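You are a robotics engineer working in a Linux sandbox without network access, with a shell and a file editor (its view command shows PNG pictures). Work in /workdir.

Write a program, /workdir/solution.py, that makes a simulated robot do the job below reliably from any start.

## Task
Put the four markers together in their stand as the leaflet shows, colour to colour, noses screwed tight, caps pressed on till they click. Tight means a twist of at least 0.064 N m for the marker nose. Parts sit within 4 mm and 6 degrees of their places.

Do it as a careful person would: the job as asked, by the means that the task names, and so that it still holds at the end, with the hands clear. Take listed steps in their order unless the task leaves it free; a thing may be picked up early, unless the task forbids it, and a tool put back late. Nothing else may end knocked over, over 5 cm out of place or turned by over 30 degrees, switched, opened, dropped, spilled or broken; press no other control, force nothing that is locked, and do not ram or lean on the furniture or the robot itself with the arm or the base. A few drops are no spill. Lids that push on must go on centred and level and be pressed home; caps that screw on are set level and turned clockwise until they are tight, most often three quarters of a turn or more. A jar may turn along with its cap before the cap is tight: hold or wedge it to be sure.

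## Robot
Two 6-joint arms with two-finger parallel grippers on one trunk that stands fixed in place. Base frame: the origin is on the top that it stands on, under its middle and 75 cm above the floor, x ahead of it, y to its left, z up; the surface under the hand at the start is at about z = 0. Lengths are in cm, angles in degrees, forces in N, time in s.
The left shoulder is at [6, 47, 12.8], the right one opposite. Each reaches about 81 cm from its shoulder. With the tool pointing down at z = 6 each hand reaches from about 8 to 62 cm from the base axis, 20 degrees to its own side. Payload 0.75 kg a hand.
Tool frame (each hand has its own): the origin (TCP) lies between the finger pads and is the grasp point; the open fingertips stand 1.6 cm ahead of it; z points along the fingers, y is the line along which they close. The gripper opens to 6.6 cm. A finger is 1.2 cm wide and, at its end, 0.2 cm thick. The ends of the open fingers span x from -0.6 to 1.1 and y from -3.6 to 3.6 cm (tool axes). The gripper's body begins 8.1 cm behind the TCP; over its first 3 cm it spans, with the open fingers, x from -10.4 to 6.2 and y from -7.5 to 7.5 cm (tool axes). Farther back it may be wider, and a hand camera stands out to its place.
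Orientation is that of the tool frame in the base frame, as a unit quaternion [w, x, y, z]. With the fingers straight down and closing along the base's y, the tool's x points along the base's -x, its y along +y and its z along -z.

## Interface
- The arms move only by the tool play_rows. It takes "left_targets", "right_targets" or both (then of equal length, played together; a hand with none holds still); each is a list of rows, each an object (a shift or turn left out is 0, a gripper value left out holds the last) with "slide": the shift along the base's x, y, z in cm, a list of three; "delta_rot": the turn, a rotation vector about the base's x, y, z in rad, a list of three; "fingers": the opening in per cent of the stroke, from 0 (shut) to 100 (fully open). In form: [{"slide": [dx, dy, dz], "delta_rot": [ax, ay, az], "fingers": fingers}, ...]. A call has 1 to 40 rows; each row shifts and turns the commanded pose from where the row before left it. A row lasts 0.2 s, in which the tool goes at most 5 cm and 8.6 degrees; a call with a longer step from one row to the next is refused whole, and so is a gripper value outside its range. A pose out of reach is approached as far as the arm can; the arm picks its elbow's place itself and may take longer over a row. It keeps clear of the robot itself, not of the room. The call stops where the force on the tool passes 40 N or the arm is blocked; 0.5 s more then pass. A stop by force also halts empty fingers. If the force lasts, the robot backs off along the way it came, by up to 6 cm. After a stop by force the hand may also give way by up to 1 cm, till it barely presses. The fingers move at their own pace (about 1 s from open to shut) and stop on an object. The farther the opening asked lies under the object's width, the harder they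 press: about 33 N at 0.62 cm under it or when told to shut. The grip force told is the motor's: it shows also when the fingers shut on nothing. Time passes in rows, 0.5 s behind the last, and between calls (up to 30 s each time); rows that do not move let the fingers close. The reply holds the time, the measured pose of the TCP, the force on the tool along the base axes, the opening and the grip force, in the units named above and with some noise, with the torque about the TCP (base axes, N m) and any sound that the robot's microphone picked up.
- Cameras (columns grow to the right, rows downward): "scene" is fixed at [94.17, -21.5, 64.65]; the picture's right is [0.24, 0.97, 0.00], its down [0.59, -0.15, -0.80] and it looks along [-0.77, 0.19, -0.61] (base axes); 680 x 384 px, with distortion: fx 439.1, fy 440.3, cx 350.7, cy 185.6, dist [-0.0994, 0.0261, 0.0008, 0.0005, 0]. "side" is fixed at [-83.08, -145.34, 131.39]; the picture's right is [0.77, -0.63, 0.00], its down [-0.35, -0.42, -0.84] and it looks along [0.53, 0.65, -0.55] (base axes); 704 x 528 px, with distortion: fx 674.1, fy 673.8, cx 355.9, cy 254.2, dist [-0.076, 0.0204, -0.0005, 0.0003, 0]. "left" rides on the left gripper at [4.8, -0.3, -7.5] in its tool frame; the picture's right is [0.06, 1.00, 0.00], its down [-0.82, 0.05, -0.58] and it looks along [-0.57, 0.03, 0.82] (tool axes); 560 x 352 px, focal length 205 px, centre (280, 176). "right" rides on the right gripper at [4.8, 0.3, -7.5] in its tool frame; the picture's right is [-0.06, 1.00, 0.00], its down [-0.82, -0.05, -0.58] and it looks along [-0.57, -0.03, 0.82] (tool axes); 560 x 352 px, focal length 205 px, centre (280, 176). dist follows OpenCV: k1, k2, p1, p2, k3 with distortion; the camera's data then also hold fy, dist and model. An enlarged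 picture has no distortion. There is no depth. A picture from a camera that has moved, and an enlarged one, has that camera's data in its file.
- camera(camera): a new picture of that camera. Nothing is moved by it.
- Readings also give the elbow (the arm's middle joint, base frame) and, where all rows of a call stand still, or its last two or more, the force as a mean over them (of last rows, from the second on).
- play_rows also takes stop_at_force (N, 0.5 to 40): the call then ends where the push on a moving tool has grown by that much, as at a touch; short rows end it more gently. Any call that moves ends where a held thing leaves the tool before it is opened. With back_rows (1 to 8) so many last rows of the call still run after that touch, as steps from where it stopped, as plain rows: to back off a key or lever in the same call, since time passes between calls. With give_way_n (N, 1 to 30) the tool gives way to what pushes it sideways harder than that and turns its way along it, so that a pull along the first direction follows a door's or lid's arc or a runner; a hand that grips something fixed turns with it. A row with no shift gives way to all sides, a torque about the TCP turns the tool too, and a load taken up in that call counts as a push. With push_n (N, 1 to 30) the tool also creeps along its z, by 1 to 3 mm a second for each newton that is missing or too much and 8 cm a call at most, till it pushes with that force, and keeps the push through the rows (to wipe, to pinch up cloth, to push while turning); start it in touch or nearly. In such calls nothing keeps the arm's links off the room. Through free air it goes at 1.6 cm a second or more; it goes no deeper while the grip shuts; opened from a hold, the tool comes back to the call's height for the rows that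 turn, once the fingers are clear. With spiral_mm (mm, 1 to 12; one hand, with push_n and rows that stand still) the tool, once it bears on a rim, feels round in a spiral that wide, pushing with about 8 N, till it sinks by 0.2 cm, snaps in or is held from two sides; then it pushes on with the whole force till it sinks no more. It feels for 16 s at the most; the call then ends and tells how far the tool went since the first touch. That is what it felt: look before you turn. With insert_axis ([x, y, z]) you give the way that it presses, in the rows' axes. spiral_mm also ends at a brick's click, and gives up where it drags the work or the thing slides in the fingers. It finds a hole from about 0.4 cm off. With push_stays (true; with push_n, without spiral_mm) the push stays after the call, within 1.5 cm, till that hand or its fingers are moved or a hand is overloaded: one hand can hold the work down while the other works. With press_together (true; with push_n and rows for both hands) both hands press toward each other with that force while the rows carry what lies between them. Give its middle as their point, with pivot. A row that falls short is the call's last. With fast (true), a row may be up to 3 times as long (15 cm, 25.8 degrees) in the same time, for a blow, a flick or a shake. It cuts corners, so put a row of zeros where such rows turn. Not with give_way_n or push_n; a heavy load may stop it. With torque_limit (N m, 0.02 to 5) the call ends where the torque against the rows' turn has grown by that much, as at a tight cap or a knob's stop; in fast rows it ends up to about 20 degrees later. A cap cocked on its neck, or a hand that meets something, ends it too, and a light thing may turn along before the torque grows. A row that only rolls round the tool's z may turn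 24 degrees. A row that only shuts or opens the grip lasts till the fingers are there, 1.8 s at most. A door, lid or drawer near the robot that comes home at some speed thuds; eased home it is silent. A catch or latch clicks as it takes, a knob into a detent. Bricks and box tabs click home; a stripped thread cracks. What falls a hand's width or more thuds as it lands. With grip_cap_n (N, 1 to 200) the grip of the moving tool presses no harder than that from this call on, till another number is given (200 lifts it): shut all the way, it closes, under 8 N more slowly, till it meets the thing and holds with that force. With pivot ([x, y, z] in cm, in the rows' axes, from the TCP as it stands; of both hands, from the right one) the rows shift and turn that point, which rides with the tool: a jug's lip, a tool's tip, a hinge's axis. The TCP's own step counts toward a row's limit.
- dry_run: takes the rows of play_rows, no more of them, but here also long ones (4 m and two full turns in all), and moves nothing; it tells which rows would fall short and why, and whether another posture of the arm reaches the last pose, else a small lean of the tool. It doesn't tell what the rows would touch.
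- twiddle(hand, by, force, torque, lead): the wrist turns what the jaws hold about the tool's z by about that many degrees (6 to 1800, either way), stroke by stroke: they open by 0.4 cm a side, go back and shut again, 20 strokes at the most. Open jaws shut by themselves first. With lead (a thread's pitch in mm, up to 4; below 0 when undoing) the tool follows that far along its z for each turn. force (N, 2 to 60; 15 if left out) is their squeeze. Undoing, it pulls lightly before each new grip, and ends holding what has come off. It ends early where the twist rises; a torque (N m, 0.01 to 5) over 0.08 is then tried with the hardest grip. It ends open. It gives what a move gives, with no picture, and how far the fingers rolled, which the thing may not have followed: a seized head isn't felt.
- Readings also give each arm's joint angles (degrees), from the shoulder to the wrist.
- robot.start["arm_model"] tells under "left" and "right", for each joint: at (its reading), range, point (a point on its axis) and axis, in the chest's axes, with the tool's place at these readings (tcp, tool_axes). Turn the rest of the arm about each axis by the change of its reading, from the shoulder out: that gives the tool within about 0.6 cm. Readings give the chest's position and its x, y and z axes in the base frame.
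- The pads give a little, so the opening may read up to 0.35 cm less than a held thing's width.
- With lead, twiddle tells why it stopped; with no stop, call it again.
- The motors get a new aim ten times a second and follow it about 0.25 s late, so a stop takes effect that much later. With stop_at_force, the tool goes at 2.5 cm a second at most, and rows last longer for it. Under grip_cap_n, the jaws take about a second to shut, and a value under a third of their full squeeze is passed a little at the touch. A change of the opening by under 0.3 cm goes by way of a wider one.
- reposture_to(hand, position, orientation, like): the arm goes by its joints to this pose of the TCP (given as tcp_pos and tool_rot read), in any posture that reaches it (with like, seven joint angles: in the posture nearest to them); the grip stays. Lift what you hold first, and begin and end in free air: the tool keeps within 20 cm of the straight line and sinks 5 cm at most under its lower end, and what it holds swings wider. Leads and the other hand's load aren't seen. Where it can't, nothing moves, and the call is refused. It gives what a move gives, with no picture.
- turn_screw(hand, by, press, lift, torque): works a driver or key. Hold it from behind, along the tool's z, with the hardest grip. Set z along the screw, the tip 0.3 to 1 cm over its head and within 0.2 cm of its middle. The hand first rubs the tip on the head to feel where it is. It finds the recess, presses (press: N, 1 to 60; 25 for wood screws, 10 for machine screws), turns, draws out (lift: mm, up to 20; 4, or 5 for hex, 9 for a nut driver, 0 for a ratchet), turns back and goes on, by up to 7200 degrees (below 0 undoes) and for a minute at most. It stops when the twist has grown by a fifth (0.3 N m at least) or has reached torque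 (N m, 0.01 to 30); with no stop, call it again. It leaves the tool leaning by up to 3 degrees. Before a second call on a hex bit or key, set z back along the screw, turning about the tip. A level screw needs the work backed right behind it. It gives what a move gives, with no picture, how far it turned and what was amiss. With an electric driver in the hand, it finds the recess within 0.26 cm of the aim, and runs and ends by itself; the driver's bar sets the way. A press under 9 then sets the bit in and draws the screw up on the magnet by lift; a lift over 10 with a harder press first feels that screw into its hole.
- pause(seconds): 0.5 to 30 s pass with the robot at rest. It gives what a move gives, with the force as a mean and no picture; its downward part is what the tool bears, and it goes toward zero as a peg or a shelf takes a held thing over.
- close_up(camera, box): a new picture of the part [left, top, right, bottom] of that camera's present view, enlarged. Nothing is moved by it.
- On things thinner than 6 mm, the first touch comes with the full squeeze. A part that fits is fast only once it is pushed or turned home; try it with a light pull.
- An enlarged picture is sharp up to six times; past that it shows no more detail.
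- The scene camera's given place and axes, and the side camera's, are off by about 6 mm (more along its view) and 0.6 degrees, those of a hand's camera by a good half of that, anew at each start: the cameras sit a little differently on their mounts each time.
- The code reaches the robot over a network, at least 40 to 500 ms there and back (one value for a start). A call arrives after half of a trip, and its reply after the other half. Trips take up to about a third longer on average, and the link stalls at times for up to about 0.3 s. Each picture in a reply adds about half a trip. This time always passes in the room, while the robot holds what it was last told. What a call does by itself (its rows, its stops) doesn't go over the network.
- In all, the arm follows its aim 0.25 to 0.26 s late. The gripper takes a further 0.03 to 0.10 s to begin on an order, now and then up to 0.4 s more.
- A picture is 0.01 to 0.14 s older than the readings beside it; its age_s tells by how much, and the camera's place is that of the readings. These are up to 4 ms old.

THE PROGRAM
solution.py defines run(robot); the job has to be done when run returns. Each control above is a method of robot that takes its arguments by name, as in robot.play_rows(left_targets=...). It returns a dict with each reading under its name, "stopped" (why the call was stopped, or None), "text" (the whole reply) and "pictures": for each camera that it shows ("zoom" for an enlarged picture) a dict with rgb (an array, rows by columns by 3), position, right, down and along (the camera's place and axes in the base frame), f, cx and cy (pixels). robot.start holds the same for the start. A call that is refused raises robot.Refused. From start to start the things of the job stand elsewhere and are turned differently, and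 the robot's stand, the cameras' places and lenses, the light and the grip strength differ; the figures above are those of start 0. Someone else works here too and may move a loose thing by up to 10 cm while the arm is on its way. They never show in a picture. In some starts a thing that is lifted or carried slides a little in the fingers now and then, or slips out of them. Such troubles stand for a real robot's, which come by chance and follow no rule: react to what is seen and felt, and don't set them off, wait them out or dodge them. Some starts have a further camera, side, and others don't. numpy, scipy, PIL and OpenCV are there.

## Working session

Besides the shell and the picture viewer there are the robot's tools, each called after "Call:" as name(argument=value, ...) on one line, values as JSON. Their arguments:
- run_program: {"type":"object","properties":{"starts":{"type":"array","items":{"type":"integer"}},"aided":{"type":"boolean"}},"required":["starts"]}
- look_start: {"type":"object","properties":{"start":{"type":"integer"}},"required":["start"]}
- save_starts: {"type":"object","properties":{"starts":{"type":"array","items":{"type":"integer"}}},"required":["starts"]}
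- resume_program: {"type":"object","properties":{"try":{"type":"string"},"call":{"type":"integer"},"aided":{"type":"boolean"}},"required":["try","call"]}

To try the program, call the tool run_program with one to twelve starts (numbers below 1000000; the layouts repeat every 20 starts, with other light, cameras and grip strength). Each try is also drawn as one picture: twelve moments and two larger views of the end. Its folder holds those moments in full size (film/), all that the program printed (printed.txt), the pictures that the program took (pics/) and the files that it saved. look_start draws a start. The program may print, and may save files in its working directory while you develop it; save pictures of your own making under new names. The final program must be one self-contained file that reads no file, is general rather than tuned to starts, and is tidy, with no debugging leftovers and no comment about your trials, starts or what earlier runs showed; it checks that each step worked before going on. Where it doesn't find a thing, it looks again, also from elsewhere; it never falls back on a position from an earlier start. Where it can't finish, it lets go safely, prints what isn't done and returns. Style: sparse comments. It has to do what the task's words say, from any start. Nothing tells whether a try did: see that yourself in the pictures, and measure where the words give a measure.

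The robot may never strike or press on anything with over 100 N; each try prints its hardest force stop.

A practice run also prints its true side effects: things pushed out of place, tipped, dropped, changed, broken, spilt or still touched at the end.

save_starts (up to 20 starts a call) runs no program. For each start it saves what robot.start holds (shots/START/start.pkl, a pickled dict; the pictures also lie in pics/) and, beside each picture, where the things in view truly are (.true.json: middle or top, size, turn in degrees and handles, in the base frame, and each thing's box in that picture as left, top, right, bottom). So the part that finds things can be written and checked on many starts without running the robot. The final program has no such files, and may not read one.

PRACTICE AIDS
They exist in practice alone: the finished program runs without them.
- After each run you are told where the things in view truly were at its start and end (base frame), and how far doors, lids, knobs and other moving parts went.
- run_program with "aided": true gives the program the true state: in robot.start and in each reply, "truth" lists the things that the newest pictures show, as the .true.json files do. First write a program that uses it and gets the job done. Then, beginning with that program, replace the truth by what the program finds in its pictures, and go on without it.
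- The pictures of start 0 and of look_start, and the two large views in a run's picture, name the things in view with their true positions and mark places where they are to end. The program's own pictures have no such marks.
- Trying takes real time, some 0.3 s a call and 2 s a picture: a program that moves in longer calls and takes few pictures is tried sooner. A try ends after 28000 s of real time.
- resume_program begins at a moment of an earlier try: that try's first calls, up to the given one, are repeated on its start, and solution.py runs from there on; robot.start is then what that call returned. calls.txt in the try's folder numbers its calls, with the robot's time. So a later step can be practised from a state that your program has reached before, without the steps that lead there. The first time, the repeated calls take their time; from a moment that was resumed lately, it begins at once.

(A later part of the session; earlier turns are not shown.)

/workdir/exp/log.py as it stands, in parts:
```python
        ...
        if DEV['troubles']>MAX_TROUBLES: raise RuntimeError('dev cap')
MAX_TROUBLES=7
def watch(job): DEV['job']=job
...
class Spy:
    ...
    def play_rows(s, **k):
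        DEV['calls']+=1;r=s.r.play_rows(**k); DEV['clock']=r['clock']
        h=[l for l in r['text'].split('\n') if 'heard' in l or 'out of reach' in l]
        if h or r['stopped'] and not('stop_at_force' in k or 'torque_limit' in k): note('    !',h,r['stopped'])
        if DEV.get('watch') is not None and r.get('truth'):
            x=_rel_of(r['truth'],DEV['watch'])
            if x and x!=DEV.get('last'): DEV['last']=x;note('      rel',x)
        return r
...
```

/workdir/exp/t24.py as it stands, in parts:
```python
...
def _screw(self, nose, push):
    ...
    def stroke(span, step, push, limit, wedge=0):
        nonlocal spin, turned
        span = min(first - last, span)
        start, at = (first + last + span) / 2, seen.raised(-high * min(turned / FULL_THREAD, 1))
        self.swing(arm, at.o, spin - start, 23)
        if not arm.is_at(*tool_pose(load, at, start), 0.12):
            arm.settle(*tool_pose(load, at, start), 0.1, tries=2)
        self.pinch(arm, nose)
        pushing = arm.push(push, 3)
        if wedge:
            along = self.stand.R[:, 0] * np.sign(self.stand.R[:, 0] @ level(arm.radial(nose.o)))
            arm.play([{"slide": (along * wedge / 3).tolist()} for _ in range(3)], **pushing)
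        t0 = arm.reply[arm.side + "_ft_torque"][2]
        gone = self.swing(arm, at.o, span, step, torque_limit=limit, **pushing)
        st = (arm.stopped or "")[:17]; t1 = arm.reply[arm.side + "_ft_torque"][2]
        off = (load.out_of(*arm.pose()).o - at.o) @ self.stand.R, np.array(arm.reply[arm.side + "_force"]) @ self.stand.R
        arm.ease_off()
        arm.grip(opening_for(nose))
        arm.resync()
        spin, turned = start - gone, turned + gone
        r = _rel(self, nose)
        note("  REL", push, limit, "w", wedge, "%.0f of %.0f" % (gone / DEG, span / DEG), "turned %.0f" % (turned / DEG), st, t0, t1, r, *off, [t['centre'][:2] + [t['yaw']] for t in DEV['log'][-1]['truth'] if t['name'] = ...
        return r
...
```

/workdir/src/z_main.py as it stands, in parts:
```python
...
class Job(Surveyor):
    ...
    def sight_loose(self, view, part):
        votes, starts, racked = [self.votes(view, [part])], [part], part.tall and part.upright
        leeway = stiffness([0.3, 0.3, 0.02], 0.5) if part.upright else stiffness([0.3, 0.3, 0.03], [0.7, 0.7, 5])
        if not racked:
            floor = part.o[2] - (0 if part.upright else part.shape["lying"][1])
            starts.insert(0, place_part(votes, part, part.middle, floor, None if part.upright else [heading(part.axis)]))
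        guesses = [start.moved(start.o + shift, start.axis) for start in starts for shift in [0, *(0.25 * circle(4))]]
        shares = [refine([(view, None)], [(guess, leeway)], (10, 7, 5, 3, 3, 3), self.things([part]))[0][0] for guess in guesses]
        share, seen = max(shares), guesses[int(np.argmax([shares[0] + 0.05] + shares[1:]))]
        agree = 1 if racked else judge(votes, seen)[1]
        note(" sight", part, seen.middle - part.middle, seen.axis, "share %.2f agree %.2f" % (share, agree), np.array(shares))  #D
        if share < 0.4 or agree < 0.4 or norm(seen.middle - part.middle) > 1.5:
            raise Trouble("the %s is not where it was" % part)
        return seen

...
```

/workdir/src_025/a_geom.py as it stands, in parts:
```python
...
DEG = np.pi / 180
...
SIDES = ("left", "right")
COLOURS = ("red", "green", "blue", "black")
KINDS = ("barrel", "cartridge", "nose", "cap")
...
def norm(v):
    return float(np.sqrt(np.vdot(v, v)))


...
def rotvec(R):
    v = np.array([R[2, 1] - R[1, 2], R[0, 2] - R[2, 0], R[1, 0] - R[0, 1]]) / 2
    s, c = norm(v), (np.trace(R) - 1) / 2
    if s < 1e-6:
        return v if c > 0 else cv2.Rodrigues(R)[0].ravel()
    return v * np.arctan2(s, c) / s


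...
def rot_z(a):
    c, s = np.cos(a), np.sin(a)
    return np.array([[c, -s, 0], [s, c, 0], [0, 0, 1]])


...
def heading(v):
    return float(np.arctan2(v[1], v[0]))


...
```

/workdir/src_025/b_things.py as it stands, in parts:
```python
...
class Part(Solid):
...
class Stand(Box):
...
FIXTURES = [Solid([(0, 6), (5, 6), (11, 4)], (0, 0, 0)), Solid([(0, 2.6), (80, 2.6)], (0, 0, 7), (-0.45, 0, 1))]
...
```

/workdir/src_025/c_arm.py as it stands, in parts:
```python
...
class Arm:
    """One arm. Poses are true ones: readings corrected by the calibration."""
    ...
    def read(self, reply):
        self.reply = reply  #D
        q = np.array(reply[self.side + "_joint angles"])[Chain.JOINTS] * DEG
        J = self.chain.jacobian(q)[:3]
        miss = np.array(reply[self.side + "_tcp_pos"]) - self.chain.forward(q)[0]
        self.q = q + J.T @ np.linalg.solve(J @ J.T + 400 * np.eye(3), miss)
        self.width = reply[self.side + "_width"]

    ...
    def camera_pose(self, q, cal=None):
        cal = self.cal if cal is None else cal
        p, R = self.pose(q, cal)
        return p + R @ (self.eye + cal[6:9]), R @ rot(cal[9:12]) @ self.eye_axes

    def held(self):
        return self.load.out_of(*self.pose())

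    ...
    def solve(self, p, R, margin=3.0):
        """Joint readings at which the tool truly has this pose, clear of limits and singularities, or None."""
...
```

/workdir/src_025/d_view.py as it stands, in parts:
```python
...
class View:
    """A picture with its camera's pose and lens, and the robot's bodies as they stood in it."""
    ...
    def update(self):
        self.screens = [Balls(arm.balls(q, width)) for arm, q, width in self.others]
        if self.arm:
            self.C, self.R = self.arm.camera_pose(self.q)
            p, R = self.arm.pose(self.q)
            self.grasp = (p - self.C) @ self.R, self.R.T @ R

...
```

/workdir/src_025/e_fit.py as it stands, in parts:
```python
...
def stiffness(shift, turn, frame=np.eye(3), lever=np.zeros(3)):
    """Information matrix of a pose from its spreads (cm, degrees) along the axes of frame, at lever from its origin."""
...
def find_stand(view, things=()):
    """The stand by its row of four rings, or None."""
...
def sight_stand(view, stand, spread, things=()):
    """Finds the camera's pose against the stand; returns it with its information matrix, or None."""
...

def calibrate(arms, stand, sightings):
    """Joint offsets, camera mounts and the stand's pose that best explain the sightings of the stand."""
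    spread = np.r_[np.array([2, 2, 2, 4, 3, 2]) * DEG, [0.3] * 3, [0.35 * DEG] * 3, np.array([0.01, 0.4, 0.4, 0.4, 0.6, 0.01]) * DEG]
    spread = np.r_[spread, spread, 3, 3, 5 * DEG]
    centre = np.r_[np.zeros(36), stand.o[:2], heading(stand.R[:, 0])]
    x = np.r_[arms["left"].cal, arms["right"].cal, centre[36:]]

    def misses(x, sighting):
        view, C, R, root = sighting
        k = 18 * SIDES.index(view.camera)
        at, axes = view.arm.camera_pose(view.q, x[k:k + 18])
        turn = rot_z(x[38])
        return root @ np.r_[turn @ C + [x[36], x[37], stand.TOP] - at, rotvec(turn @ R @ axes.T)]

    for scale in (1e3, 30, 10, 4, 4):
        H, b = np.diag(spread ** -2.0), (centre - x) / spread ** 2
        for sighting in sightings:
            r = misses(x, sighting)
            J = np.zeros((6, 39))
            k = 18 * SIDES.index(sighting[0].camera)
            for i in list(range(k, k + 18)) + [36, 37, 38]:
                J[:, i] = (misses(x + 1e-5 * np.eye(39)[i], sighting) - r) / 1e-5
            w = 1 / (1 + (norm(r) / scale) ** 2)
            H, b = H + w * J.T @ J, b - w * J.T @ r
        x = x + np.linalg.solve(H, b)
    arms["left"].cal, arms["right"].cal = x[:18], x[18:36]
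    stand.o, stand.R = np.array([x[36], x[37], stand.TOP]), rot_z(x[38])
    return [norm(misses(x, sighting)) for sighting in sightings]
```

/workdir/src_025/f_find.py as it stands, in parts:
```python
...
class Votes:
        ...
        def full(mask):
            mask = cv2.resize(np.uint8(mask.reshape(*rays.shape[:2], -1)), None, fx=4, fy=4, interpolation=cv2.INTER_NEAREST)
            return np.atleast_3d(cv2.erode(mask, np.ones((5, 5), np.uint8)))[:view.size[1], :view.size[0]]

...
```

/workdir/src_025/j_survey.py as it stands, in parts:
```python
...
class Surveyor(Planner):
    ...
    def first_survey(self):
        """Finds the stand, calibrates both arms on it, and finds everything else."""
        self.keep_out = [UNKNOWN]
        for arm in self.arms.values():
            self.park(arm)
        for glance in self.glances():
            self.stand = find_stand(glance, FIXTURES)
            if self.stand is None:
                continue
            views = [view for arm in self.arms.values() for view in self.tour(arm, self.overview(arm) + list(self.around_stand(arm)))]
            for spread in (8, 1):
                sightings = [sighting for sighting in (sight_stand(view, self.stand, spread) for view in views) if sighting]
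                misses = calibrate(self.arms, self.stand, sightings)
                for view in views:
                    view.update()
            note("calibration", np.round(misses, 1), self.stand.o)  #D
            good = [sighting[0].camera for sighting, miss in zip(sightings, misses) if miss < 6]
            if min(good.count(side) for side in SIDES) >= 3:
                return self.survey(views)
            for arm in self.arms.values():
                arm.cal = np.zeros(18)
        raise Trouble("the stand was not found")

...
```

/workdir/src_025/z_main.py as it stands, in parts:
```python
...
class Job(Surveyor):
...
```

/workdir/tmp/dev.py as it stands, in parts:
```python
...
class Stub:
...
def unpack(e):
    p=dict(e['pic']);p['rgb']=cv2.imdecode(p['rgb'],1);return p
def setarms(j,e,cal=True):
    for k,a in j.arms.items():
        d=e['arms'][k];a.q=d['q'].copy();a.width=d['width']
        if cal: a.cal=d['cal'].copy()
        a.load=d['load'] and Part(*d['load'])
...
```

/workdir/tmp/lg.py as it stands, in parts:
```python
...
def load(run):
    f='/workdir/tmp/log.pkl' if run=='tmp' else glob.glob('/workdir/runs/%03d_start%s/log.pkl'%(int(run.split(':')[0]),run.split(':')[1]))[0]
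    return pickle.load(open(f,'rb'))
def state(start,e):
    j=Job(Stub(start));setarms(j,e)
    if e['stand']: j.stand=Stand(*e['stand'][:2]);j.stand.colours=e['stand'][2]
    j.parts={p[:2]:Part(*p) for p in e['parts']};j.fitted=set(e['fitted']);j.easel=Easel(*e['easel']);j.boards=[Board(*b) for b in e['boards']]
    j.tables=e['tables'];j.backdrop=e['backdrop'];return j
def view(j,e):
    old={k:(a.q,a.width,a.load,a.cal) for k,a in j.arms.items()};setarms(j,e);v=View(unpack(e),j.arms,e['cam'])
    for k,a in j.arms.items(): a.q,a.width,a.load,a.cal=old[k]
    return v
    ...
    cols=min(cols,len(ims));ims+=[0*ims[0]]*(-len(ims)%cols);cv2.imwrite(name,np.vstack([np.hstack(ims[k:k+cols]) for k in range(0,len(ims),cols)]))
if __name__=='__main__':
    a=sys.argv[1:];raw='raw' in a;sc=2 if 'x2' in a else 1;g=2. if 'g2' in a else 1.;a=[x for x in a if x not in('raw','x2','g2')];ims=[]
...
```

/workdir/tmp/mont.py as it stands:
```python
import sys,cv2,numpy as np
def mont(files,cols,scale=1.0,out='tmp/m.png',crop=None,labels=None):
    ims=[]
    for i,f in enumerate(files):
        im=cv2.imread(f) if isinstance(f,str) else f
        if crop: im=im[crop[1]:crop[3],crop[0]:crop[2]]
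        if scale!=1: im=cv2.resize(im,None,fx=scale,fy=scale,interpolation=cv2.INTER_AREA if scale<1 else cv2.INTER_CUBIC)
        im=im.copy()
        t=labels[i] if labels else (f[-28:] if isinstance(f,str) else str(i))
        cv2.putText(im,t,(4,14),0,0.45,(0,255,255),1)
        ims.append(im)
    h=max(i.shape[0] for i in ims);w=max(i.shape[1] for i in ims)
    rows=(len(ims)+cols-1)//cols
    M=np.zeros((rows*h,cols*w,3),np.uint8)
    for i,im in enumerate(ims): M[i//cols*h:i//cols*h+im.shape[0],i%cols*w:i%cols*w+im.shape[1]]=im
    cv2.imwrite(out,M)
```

```bash
cd /workdir; for f in $(grep -l "slid \[ 0.1  -0.03  1.17\|slid \[ 0.2  -0.06 -0.77" runs/025_*/notes.txt); do echo $f; grep -v "  stand\|guesses" $f | grep -B5 -A6 "slid \[ 0.1  -0.03  1.17\|slid \[ 0.2  -0.06 -0.77" | sed 's/  */ /g' | cut -c1-190; done; grep -n "torque_limit\|push_n" tmp/sim.py | head
```

```text
runs/025_start409/notes.txt
 155.9 #95 p27 inspect black barrel [-0. 0.03 -0.03] [0.39 0.17] merit 0.92 agree 0.95
 155.9 #95 p27 pick red barrel [26.1 29.1 5.55] left lean 0 spin 225
 163.7 #97 p28 sight red barrel [-0.28 0.08 -0.01] [-0.01 0. 1. ] share 0.88 agree 1.00 [0.88 0.49 0.7 0.88 0.49]
 167.9 #99 p28 at grip [0.1 0.06 0.06]
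 170.5 #101 p28 insert red barrel [36.55 6.54 3.7 ] spin 345
 185.1 #106 p30 align [0.8 1. ] agree 0.97 slid [ 0.1 -0.03 1.17] tilt [0.79 0.37] miss [0.55 0.07 6.51] tool [-0.03 0.04 0.01]
 191.3 #111 p32 align [0.84 0.98] agree 0.96 slid [-0. -0. 0.01] tilt [ 0.19 -0.04] miss [-0.23 -0.2 1.61] tool [-0.04 -0. -0.01]
 195.8 #115 p32 over [ 0.84 -0.51 -3.14]
 199.0 #118 p32 over [ 0.15 -0.08 -2.46]
 201.1 #119 p32 enter [ 0.4 -0.29 5.48] None [-0.3, -0.1, 2.2]
 204.1 #121 p32 sink short 0.07 None False [2.3, -3.3, 5.3]
 205.2 #122 p32 let go [-0.01 0.13 -0.21]
--
1417.8 #803 p111 inspect green nose [ 0.02 0.03 -0.01] [-0.06 0.14] merit 0.84 agree 0.92
1417.8 #803 p111 pick black cap [ 52.53 -22.13 2. ] right lean 40 spin 105
1422.7 #805 p112 sight black cap [-0.32 0.86 0.01] [-0. 0. 1.] share 0.46 agree 1.00 [0.43 0.43 0.41 0.39 0.42 0.45 0.07 0.46 0.45 0.46]
1430.5 #809 p112 at grip [-0.01 -0.07 -0.19]
1433.1 #811 p112 insert black cap [42.25 7.08 15.42] spin 60
1440.0 #816 p114 align [0.9 1. 0.9 0. 0.84] agree 0.99 slid [ 0.2 -0.06 -0.77] tilt [0.08 2.51] miss [-0.34 -0.9 3.26] tool [-0.2 -0.05 -0.18]
1442.8 #819 p116 align [0.79 1. 0.9 0. 0.76] agree 0.96 slid [-0.02 0. 0.02] tilt [0.89 0.02] miss [ 0.07 -0.02 1.7 ] tool [-0.23 -0.08 0.05]
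1448.5 #824 p116 over [ 0.18 0.3 -4.1 ]
1450.8 #825 p116 enter [-0.21 1.84 7.92] None [5.0, 6.6, 1.3]
1455.4 #826 p116 ! ['heard: snap'] stopped in row 17 (right hand): the force on the tool changed by as much as was asked; the commanded pose now lies on the row's line, as far along as the t
1455.4 #826 p116 sink short 0.54 stopped in row 17 (right hand): the force on the tool changed by as much as was asked; the commanded pose now lies on the row's line, as far along as the too
1457.7 #827 p116 press 9 True
33:        if 'torque_limit' in k and s.hold[side]:
```

```bash
cd /workdir/tmp; cat > e10.py <<'E'
# replay the first calibration
from lg import *
def note(*a): print(*a)
import dev; dev.note=note
def replay(r,verbose=True):
    start,log=load(r);j=Job(Stub(start))
    setarms(j,log[0]);g=View(unpack(log[0]),j.arms,log[0]['cam']);j.stand=find_stand(g,FIXTURES)
    T=[t for t in log[0]['truth'] or [] if t['name']=='marker stand']
    if verbose: print(r,'glance',j.stand.o,heading(j.stand.R[:,0])/DEG,T and (T[0]['centre'],T[0]['yaw']))
    views=[]
    for e in log[1:]:
        if e['cam'] not in SIDES: break
        setarms(j,e);views.append(View(unpack(e),j.arms,e['cam']))
    return j,views,log
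if __name__=='__main__':
  for r in sys.argv[1:]:
    j,views,log=replay(r);final=log[-1]['arms']
    print('final cal',{k:(a['cal'][:6]/DEG).round(1) for k,a in final.items()})
    for spread in (8,1):
        S=[sight_stand(v,j.stand,spread) for v in views]
        for k,(v,s) in enumerate(zip(views,S)):
            if s:
                C,R=v.arm.camera_pose(v.q,final[v.camera]['cal']);st=Stand(*log[-1]['stand'][:2])
                d=rotvec(st.R.T@R@s[2].T)/DEG
                print(k+1,v.camera,'off from final',(C-st.o)@st.R-s[1],d,'initial turn',rotvec(j.stand.R.T@v.R@(st.R.T@R).T)/DEG)
        print(np.round(calibrate(j.arms,j.stand,[s for s in S if s]),1),j.stand.o)
        for v in views: v.update()
E
timeout 300 python3 e10.py 25:416; timeout 100 python3 lg.py 25:409 112 25:416 0 10 12 13 16 raw
```

```text
25:416 glance [23.64  7.69  3.7 ] 16.216971271812792 ([23.2, 6.7, 1.9], 16.0)
final cal {'left': array([ 1.1, -0.1,  0.1, -2.4, -3.1,  0.5]), 'right': array([-0.5, -0.6,  0.4,  0.9, -2.1,  2.4])}
2 left off from final [-0.57  0.3   0.37] [ 0.24 -0.5   0.45] initial turn [-0.87  3.57 -1.06]
5 left off from final [-0.08  0.05  0.04] [0.04 0.   0.08] initial turn [2.98 2.72 0.03]
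6 left off from final [-0.18  0.14  0.02] [-0.03 -0.03  0.17] initial turn [ 2.27  3.   -0.36]
7 left off from final [-0.06  0.13 -0.03] [-0.07  0.15  0.1 ] initial turn [2.76 2.7  0.2 ]
8 left off from final [-0.05  0.14  0.09] [0.03 0.2  0.02] initial turn [2.89 2.85 0.38]
9 left off from final [-0.09  0.06  0.06] [0.18 0.09 0.07] initial turn [2.7  2.89 0.19]
11 right off from final [ 1.64  1.8  -1.8 ] [ 0.67 -2.53 -4.15] initial turn [-1.14  1.63  2.58]
14 right off from final [-0.15  0.22  0.01] [-0.21 -0.13  0.05] initial turn [-2.96  0.64  1.76]
16 right off from final [-0.21 -0.07 -0.14] [ 0.37 -0.19 -0.  ] initial turn [-2.4   0.22  2.28]
17 right off from final [-0.02 -0.03 -0.06] [0.19 0.08 0.2 ] initial turn [-2.59  0.35  2.35]
18 right off from final [-0.05  0.18  0.09] [-0.38  0.07  0.13] initial turn [-2.56  0.49  2.26]
[ 2.1  1.3  1.   1.3  1.5  1.7 36.5 22.5 30.1 10.9 15.9] [25.73  7.4   3.7 ]
2 left off from final [-0.61  0.27  0.43] [ 0.33 -0.53  0.5 ] initial turn [ 0.11  0.17 -0.21]
5 left off from final [-0.07  0.03  0.06] [0.09 0.02 0.07] initial turn [ 0.13  0.11 -0.15]
6 left off from final [-0.16  0.14  0.02] [-0.03 -0.01  0.16] initial turn [ 0.12 -0.01 -0.17]
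7 left off from final [-0.06  0.12 -0.02] [-0.05  0.15  0.1 ] initial turn [ 0.09 -0.03 -0.16]
8 left off from final [-0.04  0.13  0.11] [0.07 0.22 0.  ] initial turn [ 0.15  0.05 -0.16]
9 left off from final [-0.09  0.06  0.07] [0.18 0.11 0.07] initial turn [ 0.07  0.1  -0.17]
11 right off from final [ 2.86  1.52 -1.89] [ 0.85 -2.07 -3.12] initial turn [-1.59  1.5   1.78]
14 right off from final [-0.1   0.17  0.  ] [-0.12 -0.05  0.06] initial turn [-2.52  0.32 -0.71]
16 right off from final [-0.13 -0.06 -0.11] [ 0.31 -0.07  0.07] initial turn [-2.74  0.49  0.38]
17 right off from final [-0.01 -0.03 -0.07] [0.21 0.11 0.19] initial turn [-2.15  0.6   0.47]
18 right off from final [-0.05  0.18  0.09] [-0.36  0.07  0.13] initial turn [-1.78  0.07  0.34]
[ 2.1  1.4  0.8  1.2  1.6  1.7 55.5 26.6 20.2  7.7 10.5] [25.68  7.41  3.7 ]
```

View /workdir/tmp/m.png

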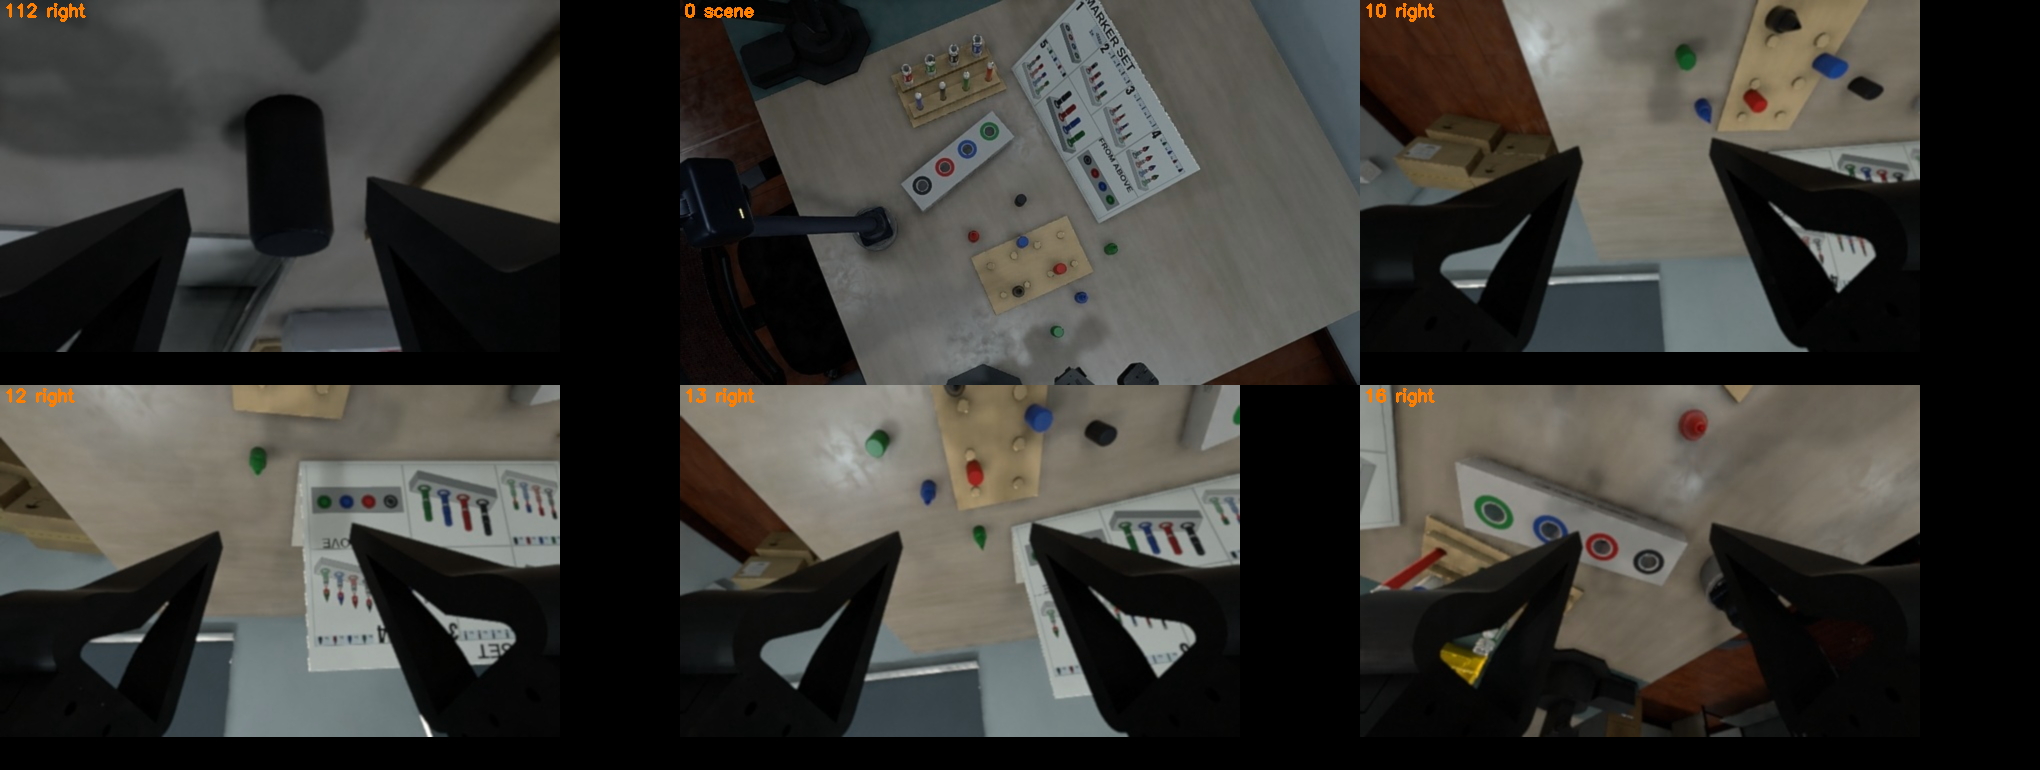

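```bash
cd /workdir/tmp; cat > e11.py <<'E'
# replay sight_loose with other z leeway; compare to the later 'slid'
from lg import *
import re
def note(*a): OUT.append(' '.join(map(str,a)))
import dev; dev.note=note
_st=dev.stiffness
rows=[]
for r in sys.argv[1:]:
    start,log=load(r);L=open('/workdir/runs/%03d_start%s/notes.txt'%(int(r.split(':')[0]),r.split(':')[1])).read().split('\n')
    for n,l in enumerate(L):
        m=re.search(r' p(\d+)  sight (\w+) (nose|cap) \[(.*?)\].*share (\S+) agree',l)
        if not m: continue
        nxt=[x for x in L[n:n+8] if ' align ' in x]
        if not nxt: continue
        i=int(m[1]);key=(m[3],m[2]);e=log[i];j=state(start,e);v=view(j,e);OUT=[]
        part=j.parts[key];old=part.middle+np.array(m[4].split(),float)
        if not part.upright: continue
        k=int(re.search(r' p(\d+) ',nxt[0])[1]);ld=Part(*log[k]['arms'][e['cam']]['load'])
        slid=np.array(re.search(r'slid \[(.*?)\]',nxt[0])[1].split(),float)
        dev.stiffness=lambda s,*a:_st([0.3,0.3,0.3] if s==[0.3,0.3,0.02] else s,*a)
        try: seen=j.sight_loose(v,part);d=seen.middle-old;sh=float(re.search(r'share (\S+)',OUT[-1])[1])
        except Trouble: d=np.full(3,np.nan);sh=0
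        # axial part of slid, and predicted
        rows.append((slid@ld.axis,d[2],float(m[5]),sh))
        if abs(d[2])>0.25 or abs(slid@ld.axis)>0.3 or not sh: print(r,i,key,np.round(rows[-1],2),d)
a=np.array(rows);print(len(a),'rms slid',np.sqrt(np.nanmean(a[:,0]**2)),'rms after',np.sqrt(np.nanmean((a[:,0]-a[:,1])**2)),'half',np.sqrt(np.nanmean((a[:,0]-a[:,1]/2)**2)),np.nanmean(a,0))
E
timeout 570 python3 e11.py $(for s in 401 403 404 406 408 409 412 413 415 416 418 419; do echo 25:$s; done)
```

```text
25:403 68 ('nose', 'black') [ 0.03 -0.27  0.79  0.77] [-0.11  0.12 -0.27]
25:408 90 ('nose', 'blue') [0.34 0.31 0.82 0.86] [-0.09  0.04  0.31]
25:408 118 ('cap', 'red') [0.22 0.28 0.75 0.78] [-0.13 -0.11  0.28]
25:409 102 ('nose', 'green') [-0.44 -0.35  0.81  0.82] [-0.22  0.01 -0.35]
25:409 112 ('cap', 'black') [0.46 0.4  0.46 0.85] [ 0.08 -0.5   0.4 ]
25:413 78 ('nose', 'blue') [-0.47 -0.46  0.43  0.84] [ 0.11 -0.13 -0.46]
25:413 98 ('nose', 'red') [-0.29 -0.4   0.66  0.83] [-0.37  0.12 -0.4 ]
89 rms slid 0.1464233323721641 rms after 0.09378330104165655 half 0.09873131352250586 [ 0.03 -0.01  0.78  0.8 ]
```

```bash
cd /workdir; python3 - <<'E'
p='src/z_main.py';s=open(p).read()
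s=s.replace("leeway = stiffness([0.3, 0.3, 0.02], 0.5) if part.upright else stiffness([0.3, 0.3, 0.03], [0.7, 0.7, 5])","leeway = stiffness(0.3, 0.5 if part.upright else [0.7, 0.7, 5])")
open(p,'w').write(s)
p='src/e_fit.py';s=open(p).read()
a=s.index("def calibrate(")
s=s[:a]+'''def calibrate(arms, stand, sightings):
    """Sets the joint offsets, camera mounts and stand's pose that best explain the sightings; returns the sightings that agree."""
    spread = np.r_[np.array([2, 2, 2, 4, 3, 2]) * DEG, [0.3] * 3, [0.35 * DEG] * 3, np.array([0.01, 0.4, 0.4, 0.4, 0.6, 0.01]) * DEG]
    spread = np.r_[spread, spread, 3, 3, 5 * DEG]
    centre = np.r_[np.zeros(36), stand.o[:2], heading(stand.R[:, 0])]

    def miss(x, sighting):
        view, C, R, root = sighting
        k = 18 * SIDES.index(view.camera)
        at, axes = view.arm.camera_pose(view.q, x[k:k + 18])
        turn = rot_z(x[38])
        return root @ np.r_[turn @ C + [x[36], x[37], stand.TOP] - at, rotvec(turn @ R @ axes.T)]

    def fit(kept):
        x = np.r_[arms["left"].cal, arms["right"].cal, centre[36:]]
        for scale in (1e3, 30, 10, 4, 4):
            H, b = np.diag(spread ** -2.0), (centre - x) / spread ** 2
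            for sighting in kept:
                r = miss(x, sighting)
                J = np.zeros((6, 39))
                k = 18 * SIDES.index(sighting[0].camera)
                for i in list(range(k, k + 18)) + [36, 37, 38]:
                    J[:, i] = (miss(x + 1e-5 * np.eye(39)[i], sighting) - r) / 1e-5
                w = 1 / (1 + (norm(r) / scale) ** 2)
                H, b = H + w * J.T @ J, b - w * J.T @ r
            x = x + np.linalg.solve(H, b)
        return x, np.array([norm(miss(x, sighting)) for sighting in kept]), kept

    x, misses, kept = fit(sightings)
    while np.any(misses > 6):
        note("  calibration", misses.round(1))  #D
        trials = [fit(kept[:k] + kept[k + 1:]) for k in np.flatnonzero(misses > 6)]
        x, misses, kept = min(trials, key=lambda trial: trial[1].sum())
    arms["left"].cal, arms["right"].cal = x[:18], x[18:36]
    stand.o, stand.R = np.array([x[36], x[37], stand.TOP]), rot_z(x[38])
    note("calibration", misses.round(1), stand.o)  #D
    return kept
'''
open(p,'w').write(s)
p='src/j_survey.py';s=open(p).read()
s=s.replace('''                sightings = [sighting for sighting in (sight_stand(view, self.stand, spread) for view in views) if sighting]
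                misses = calibrate(self.arms, self.stand, sightings)
                for view in views:
                    view.update()
            note("calibration", np.round(misses, 1), self.stand.o)  #D
            good = [sighting[0].camera for sighting, miss in zip(sightings, misses) if miss < 6]
            if min(good.count(side) for side in SIDES) >= 3:
''','''                sightings = calibrate(self.arms, self.stand, list(filter(None, (sight_stand(view, self.stand, spread) for view in views))))
                for view in views:
                    view.update()
            if min(sum(sighting[0].camera == side for sighting in sightings) for side in SIDES) >= 3:
''')
open(p,'w').write(s)
E
cd tmp; cat > e12.py <<'E'
from e10 import *
for r in sys.argv[1:]:
    j,views,log=replay(r,False);T=[t for t in log[0]['truth'] or [] if t['name']=='marker stand'];print(r)
    for spread in (8,1):
        S=calibrate(j.arms,j.stand,list(filter(None,[sight_stand(v,j.stand,spread) for v in views])))
        for v in views: v.update()
    print('    ',[sum(s[0].camera==k for s in S) for k in SIDES],T and j.stand.o[:2]-T[0]['centre'][:2])
E
timeout 500 python3 e12.py $(for s in 401 403 404 406 408 409 412 413 415 416 418 419; do echo 25:$s; done) | grep -v "^calibration" | paste -s | sed 's/25:/\n25:/g'
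```

```text
25:401	  calibration [  3.2   2.3   1.8   1.2   1.5   1.7  11.7 157.5  18.5  36.1  16.7 109.4  72.5]	  calibration [  3.6   2.5   2.2   1.4   1.6   1.6   2.2   3.6 182.1   1.8   1.2   3.7]	     [6, 7] [-0.37  0.25]	
25:403	     [8, 6] [-0.55 -0.21]	
25:404	     [8, 8] [ 0.24 -0.05]	
25:406	     [6, 6] [-0.05 -0.02]	
25:408	  calibration [83.2  4.2  5.   3.8  1.4  3.5  3.9  3.   3.5  3.3  3.6]	     [5, 6] [-0.18 -0.12]	
25:409	     [8, 7] [0.79 0.27]	
25:412	     [8, 6] [-0.34 -0.04]	
25:413	     [5, 4] [0.38 0.16]	
25:415	     [8, 5] [-0.18 -0.48]	
25:416	  calibration [ 2.1  1.3  1.   1.3  1.5  1.7 36.5 22.5 30.1 10.9 15.9]	     [6, 6] [0.77 0.03]	
25:418	  calibration [  0.7   0.4   1.2   0.9   0.7   1.3   2.6 133.1   0.5   0.6   2.6   1.1   0.8   2.7]	     [7, 7] [ 0.03 -0.01]	
25:419	  calibration [4.9 3.4 2.1 3.2 3.3 6.1 4.  1.4 1.9 2.3]	     [5, 5] [-0.3  -0.27]
```

```bash
cd /workdir; grep -n "class Slipped" -A12 src/a_geom.py; cat > exp/t25.py <<'E'


_play = Arm.play
DROP = {}
def _play2(self, rows, **options):
    if not DROP:
        rng = DROP['rng'] = np.random.default_rng(int(abs(sum(self.robot.start['left_force']) * 1e3 + self.robot.start['pictures']['scene']['rgb'].sum() % 9973)))
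        k = rng.integers(2)
        DROP['keys'] = {(KINDS[k], COLOURS[rng.integers(4)]), (KINDS[2 + rng.integers(2)], COLOURS[rng.integers(4)])}
    if self.load is not None and self.load.key in DROP['keys'] and len(rows) > 8 and not options:
        DROP['keys'].discard(self.load.key)
        k = int(min(len(rows), 40) * DROP['rng'].uniform(0, 1) ** 2) + 1
        _play(self, rows[:k])
        note("INJECT drop", self.load, k, len(rows), self.held().o)
        self.robot.play_rows(**{self.side + "_targets": [{"fingers": 100 * (self.width + 0.6) / 6.6}]})
        return _play(self, [{"fingers": 0}]) and _play(self, rows[k:])
    return _play(self, rows, **options)
Arm.play = _play2
E
sed -i 's/^MAX_TROUBLES=7/MAX_TROUBLES=10/' exp/log.py; ./build.sh; sed -n 25,45p tmp/sim.py; (timeout 500 python3 tmp/sim.py 108 2>&1 | tail -3); ./build.sh exp/t25.py
```

```text
20:class Slipped(Trouble):
21-    def __init__(self, arm):
22-        super().__init__("the %s slipped out of the fingers" % arm.load)
23-        arm.load = None
24-
25-
26-# ---------------------------------------------------------------- geometry
27-
28-def norm(v):
29-    return float(np.sqrt(np.vdot(v, v)))
30-
31-
32-def unit(v):
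                s.touch=near[0]
        if any(r.get('fingers',0)*.066>s.hold[side]>0 for r in rows):
            s.hold[side]=0
            if side in s.held:
                x=s.P[s.held.pop(side).key];seat=s.true.seat(x)
                if norm((x.o-seat.o)[:2])<.5: 
                    print('   SIM fitted',x,x.o-seat.o);s.P[x.key]=seat.raised(.6*(x.kind=='nose'));s.true.fitted.add(x.key)
                else: print('   SIM left',x,x.o,x.axis)
        if 'torque_limit' in k and s.hold[side]:
            x=s.touch;t=s.turn.get(x.key,0);by=sum(norm(r.get('delta_rot',[0])) for r in rows)
            if t+by>1100*DEG: rows=rows[:max(1,int(len(rows)*(1100*DEG-t)/by))];stopped='the torque grew'
            s.turn[x.key]=t=min(t+by,1100*DEG);s.P[x.key]=s.true.seat(x).raised(.6*(1-t/(1100*DEG)))
        o=super().play_rows(**{side+'_targets':rows});s.sync()
        if side in s.held:
            x=s.P[s.held[side].key];seat=s.true.seat(x)
            low=seat.o[2]+.6*(x.kind=='nose') if norm((x.o-seat.o)[:2])<.5 else 0 if x.upright else x.shape['lying'][1]
            if x.o[2]<low-.03:
                p,R=a.pose();s.q[side]=a.chain.inverse(p+UP*(low-x.o[2]),R);s.cmd[side]=s.q[side]+a.lead(s.q[side],0);s.sync();o=super().play_rows(**{side+'_targets':[{}]});stopped='force';text='heard: snap'*(x.kind=='cap')
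            if ('slip',s.npick) in s.events and x.o[2]>8:
                s.events.remove(('slip',s.npick));s.held.pop(side);s.hold[side]=s.w[side]=0;s.P[x.key]=x.lying(next(s.true.spare_places(x,[x])).o,1.0);o=super().play_rows(**{side+'_targets':[{}]});stopped='left the tool';print('   SIM slip',x,s.P[x.key].middle)
            if ('stand',s.npick) in s.events:
   SIM fitted green cap [-0.04 -0.08  1.04]
all four markers are assembled
clock 1140 cpu 114 real 96 pics 134
```

```bash
cd /workdir; ls; wc -l src/*.py solution.py; cat build.sh; cat exp/t25.py; ls runs | tail -20
```

```text
__pycache__
build.sh
exp
pics
runs
shots
solution.py
src
src_018
src_022
src_025
src_old
start0
tmp
   103 src/a_geom.py
   259 src/b_things.py
   318 src/c_arm.py
   101 src/d_view.py
   201 src/e_fit.py
   255 src/f_find.py
   125 src/h_room.py
   213 src/i_plan.py
   149 src/j_survey.py
   510 src/z_main.py
  2304 solution.py
  4538 total
#!/bin/bash
# ./build.sh [extra dev file] | ./build.sh final
cd /workdir
if [ "$1" = final ]; then cat src/[a-z]_*.py | grep -v '#D$' > solution.py
else cat src/[a-z]_*.py $1 exp/log.py > solution.py; fi
python3 -m py_compile solution.py; python3 -m pyflakes solution.py 2>/dev/null | head


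_play = Arm.play
DROP = {}
def _play2(self, rows, **options):
    if not DROP:
        rng = DROP['rng'] = np.random.default_rng(int(abs(sum(self.robot.start['left_force']) * 1e3 + self.robot.start['pictures']['scene']['rgb'].sum() % 9973)))
        k = rng.integers(2)
        DROP['keys'] = {(KINDS[k], COLOURS[rng.integers(4)]), (KINDS[2 + rng.integers(2)], COLOURS[rng.integers(4)])}
    if self.load is not None and self.load.key in DROP['keys'] and len(rows) > 8 and not options:
        DROP['keys'].discard(self.load.key)
        k = int(min(len(rows), 40) * DROP['rng'].uniform(0, 1) ** 2) + 1
        _play(self, rows[:k])
        note("INJECT drop", self.load, k, len(rows), self.held().o)
        self.robot.play_rows(**{self.side + "_targets": [{"fingers": 100 * (self.width + 0.6) / 6.6}]})
        return _play(self, [{"fingers": 0}]) and _play(self, rows[k:])
    return _play(self, rows, **options)
Arm.play = _play2
025_start406
025_start408
025_start409
025_start412
025_start413
025_start415
025_start416
025_start418
025_start419
026_start404
026_start412
026_start416
026_start418
026_start419
027_start404
027_start412
027_start413
027_start416
027_start418
027_start419
```

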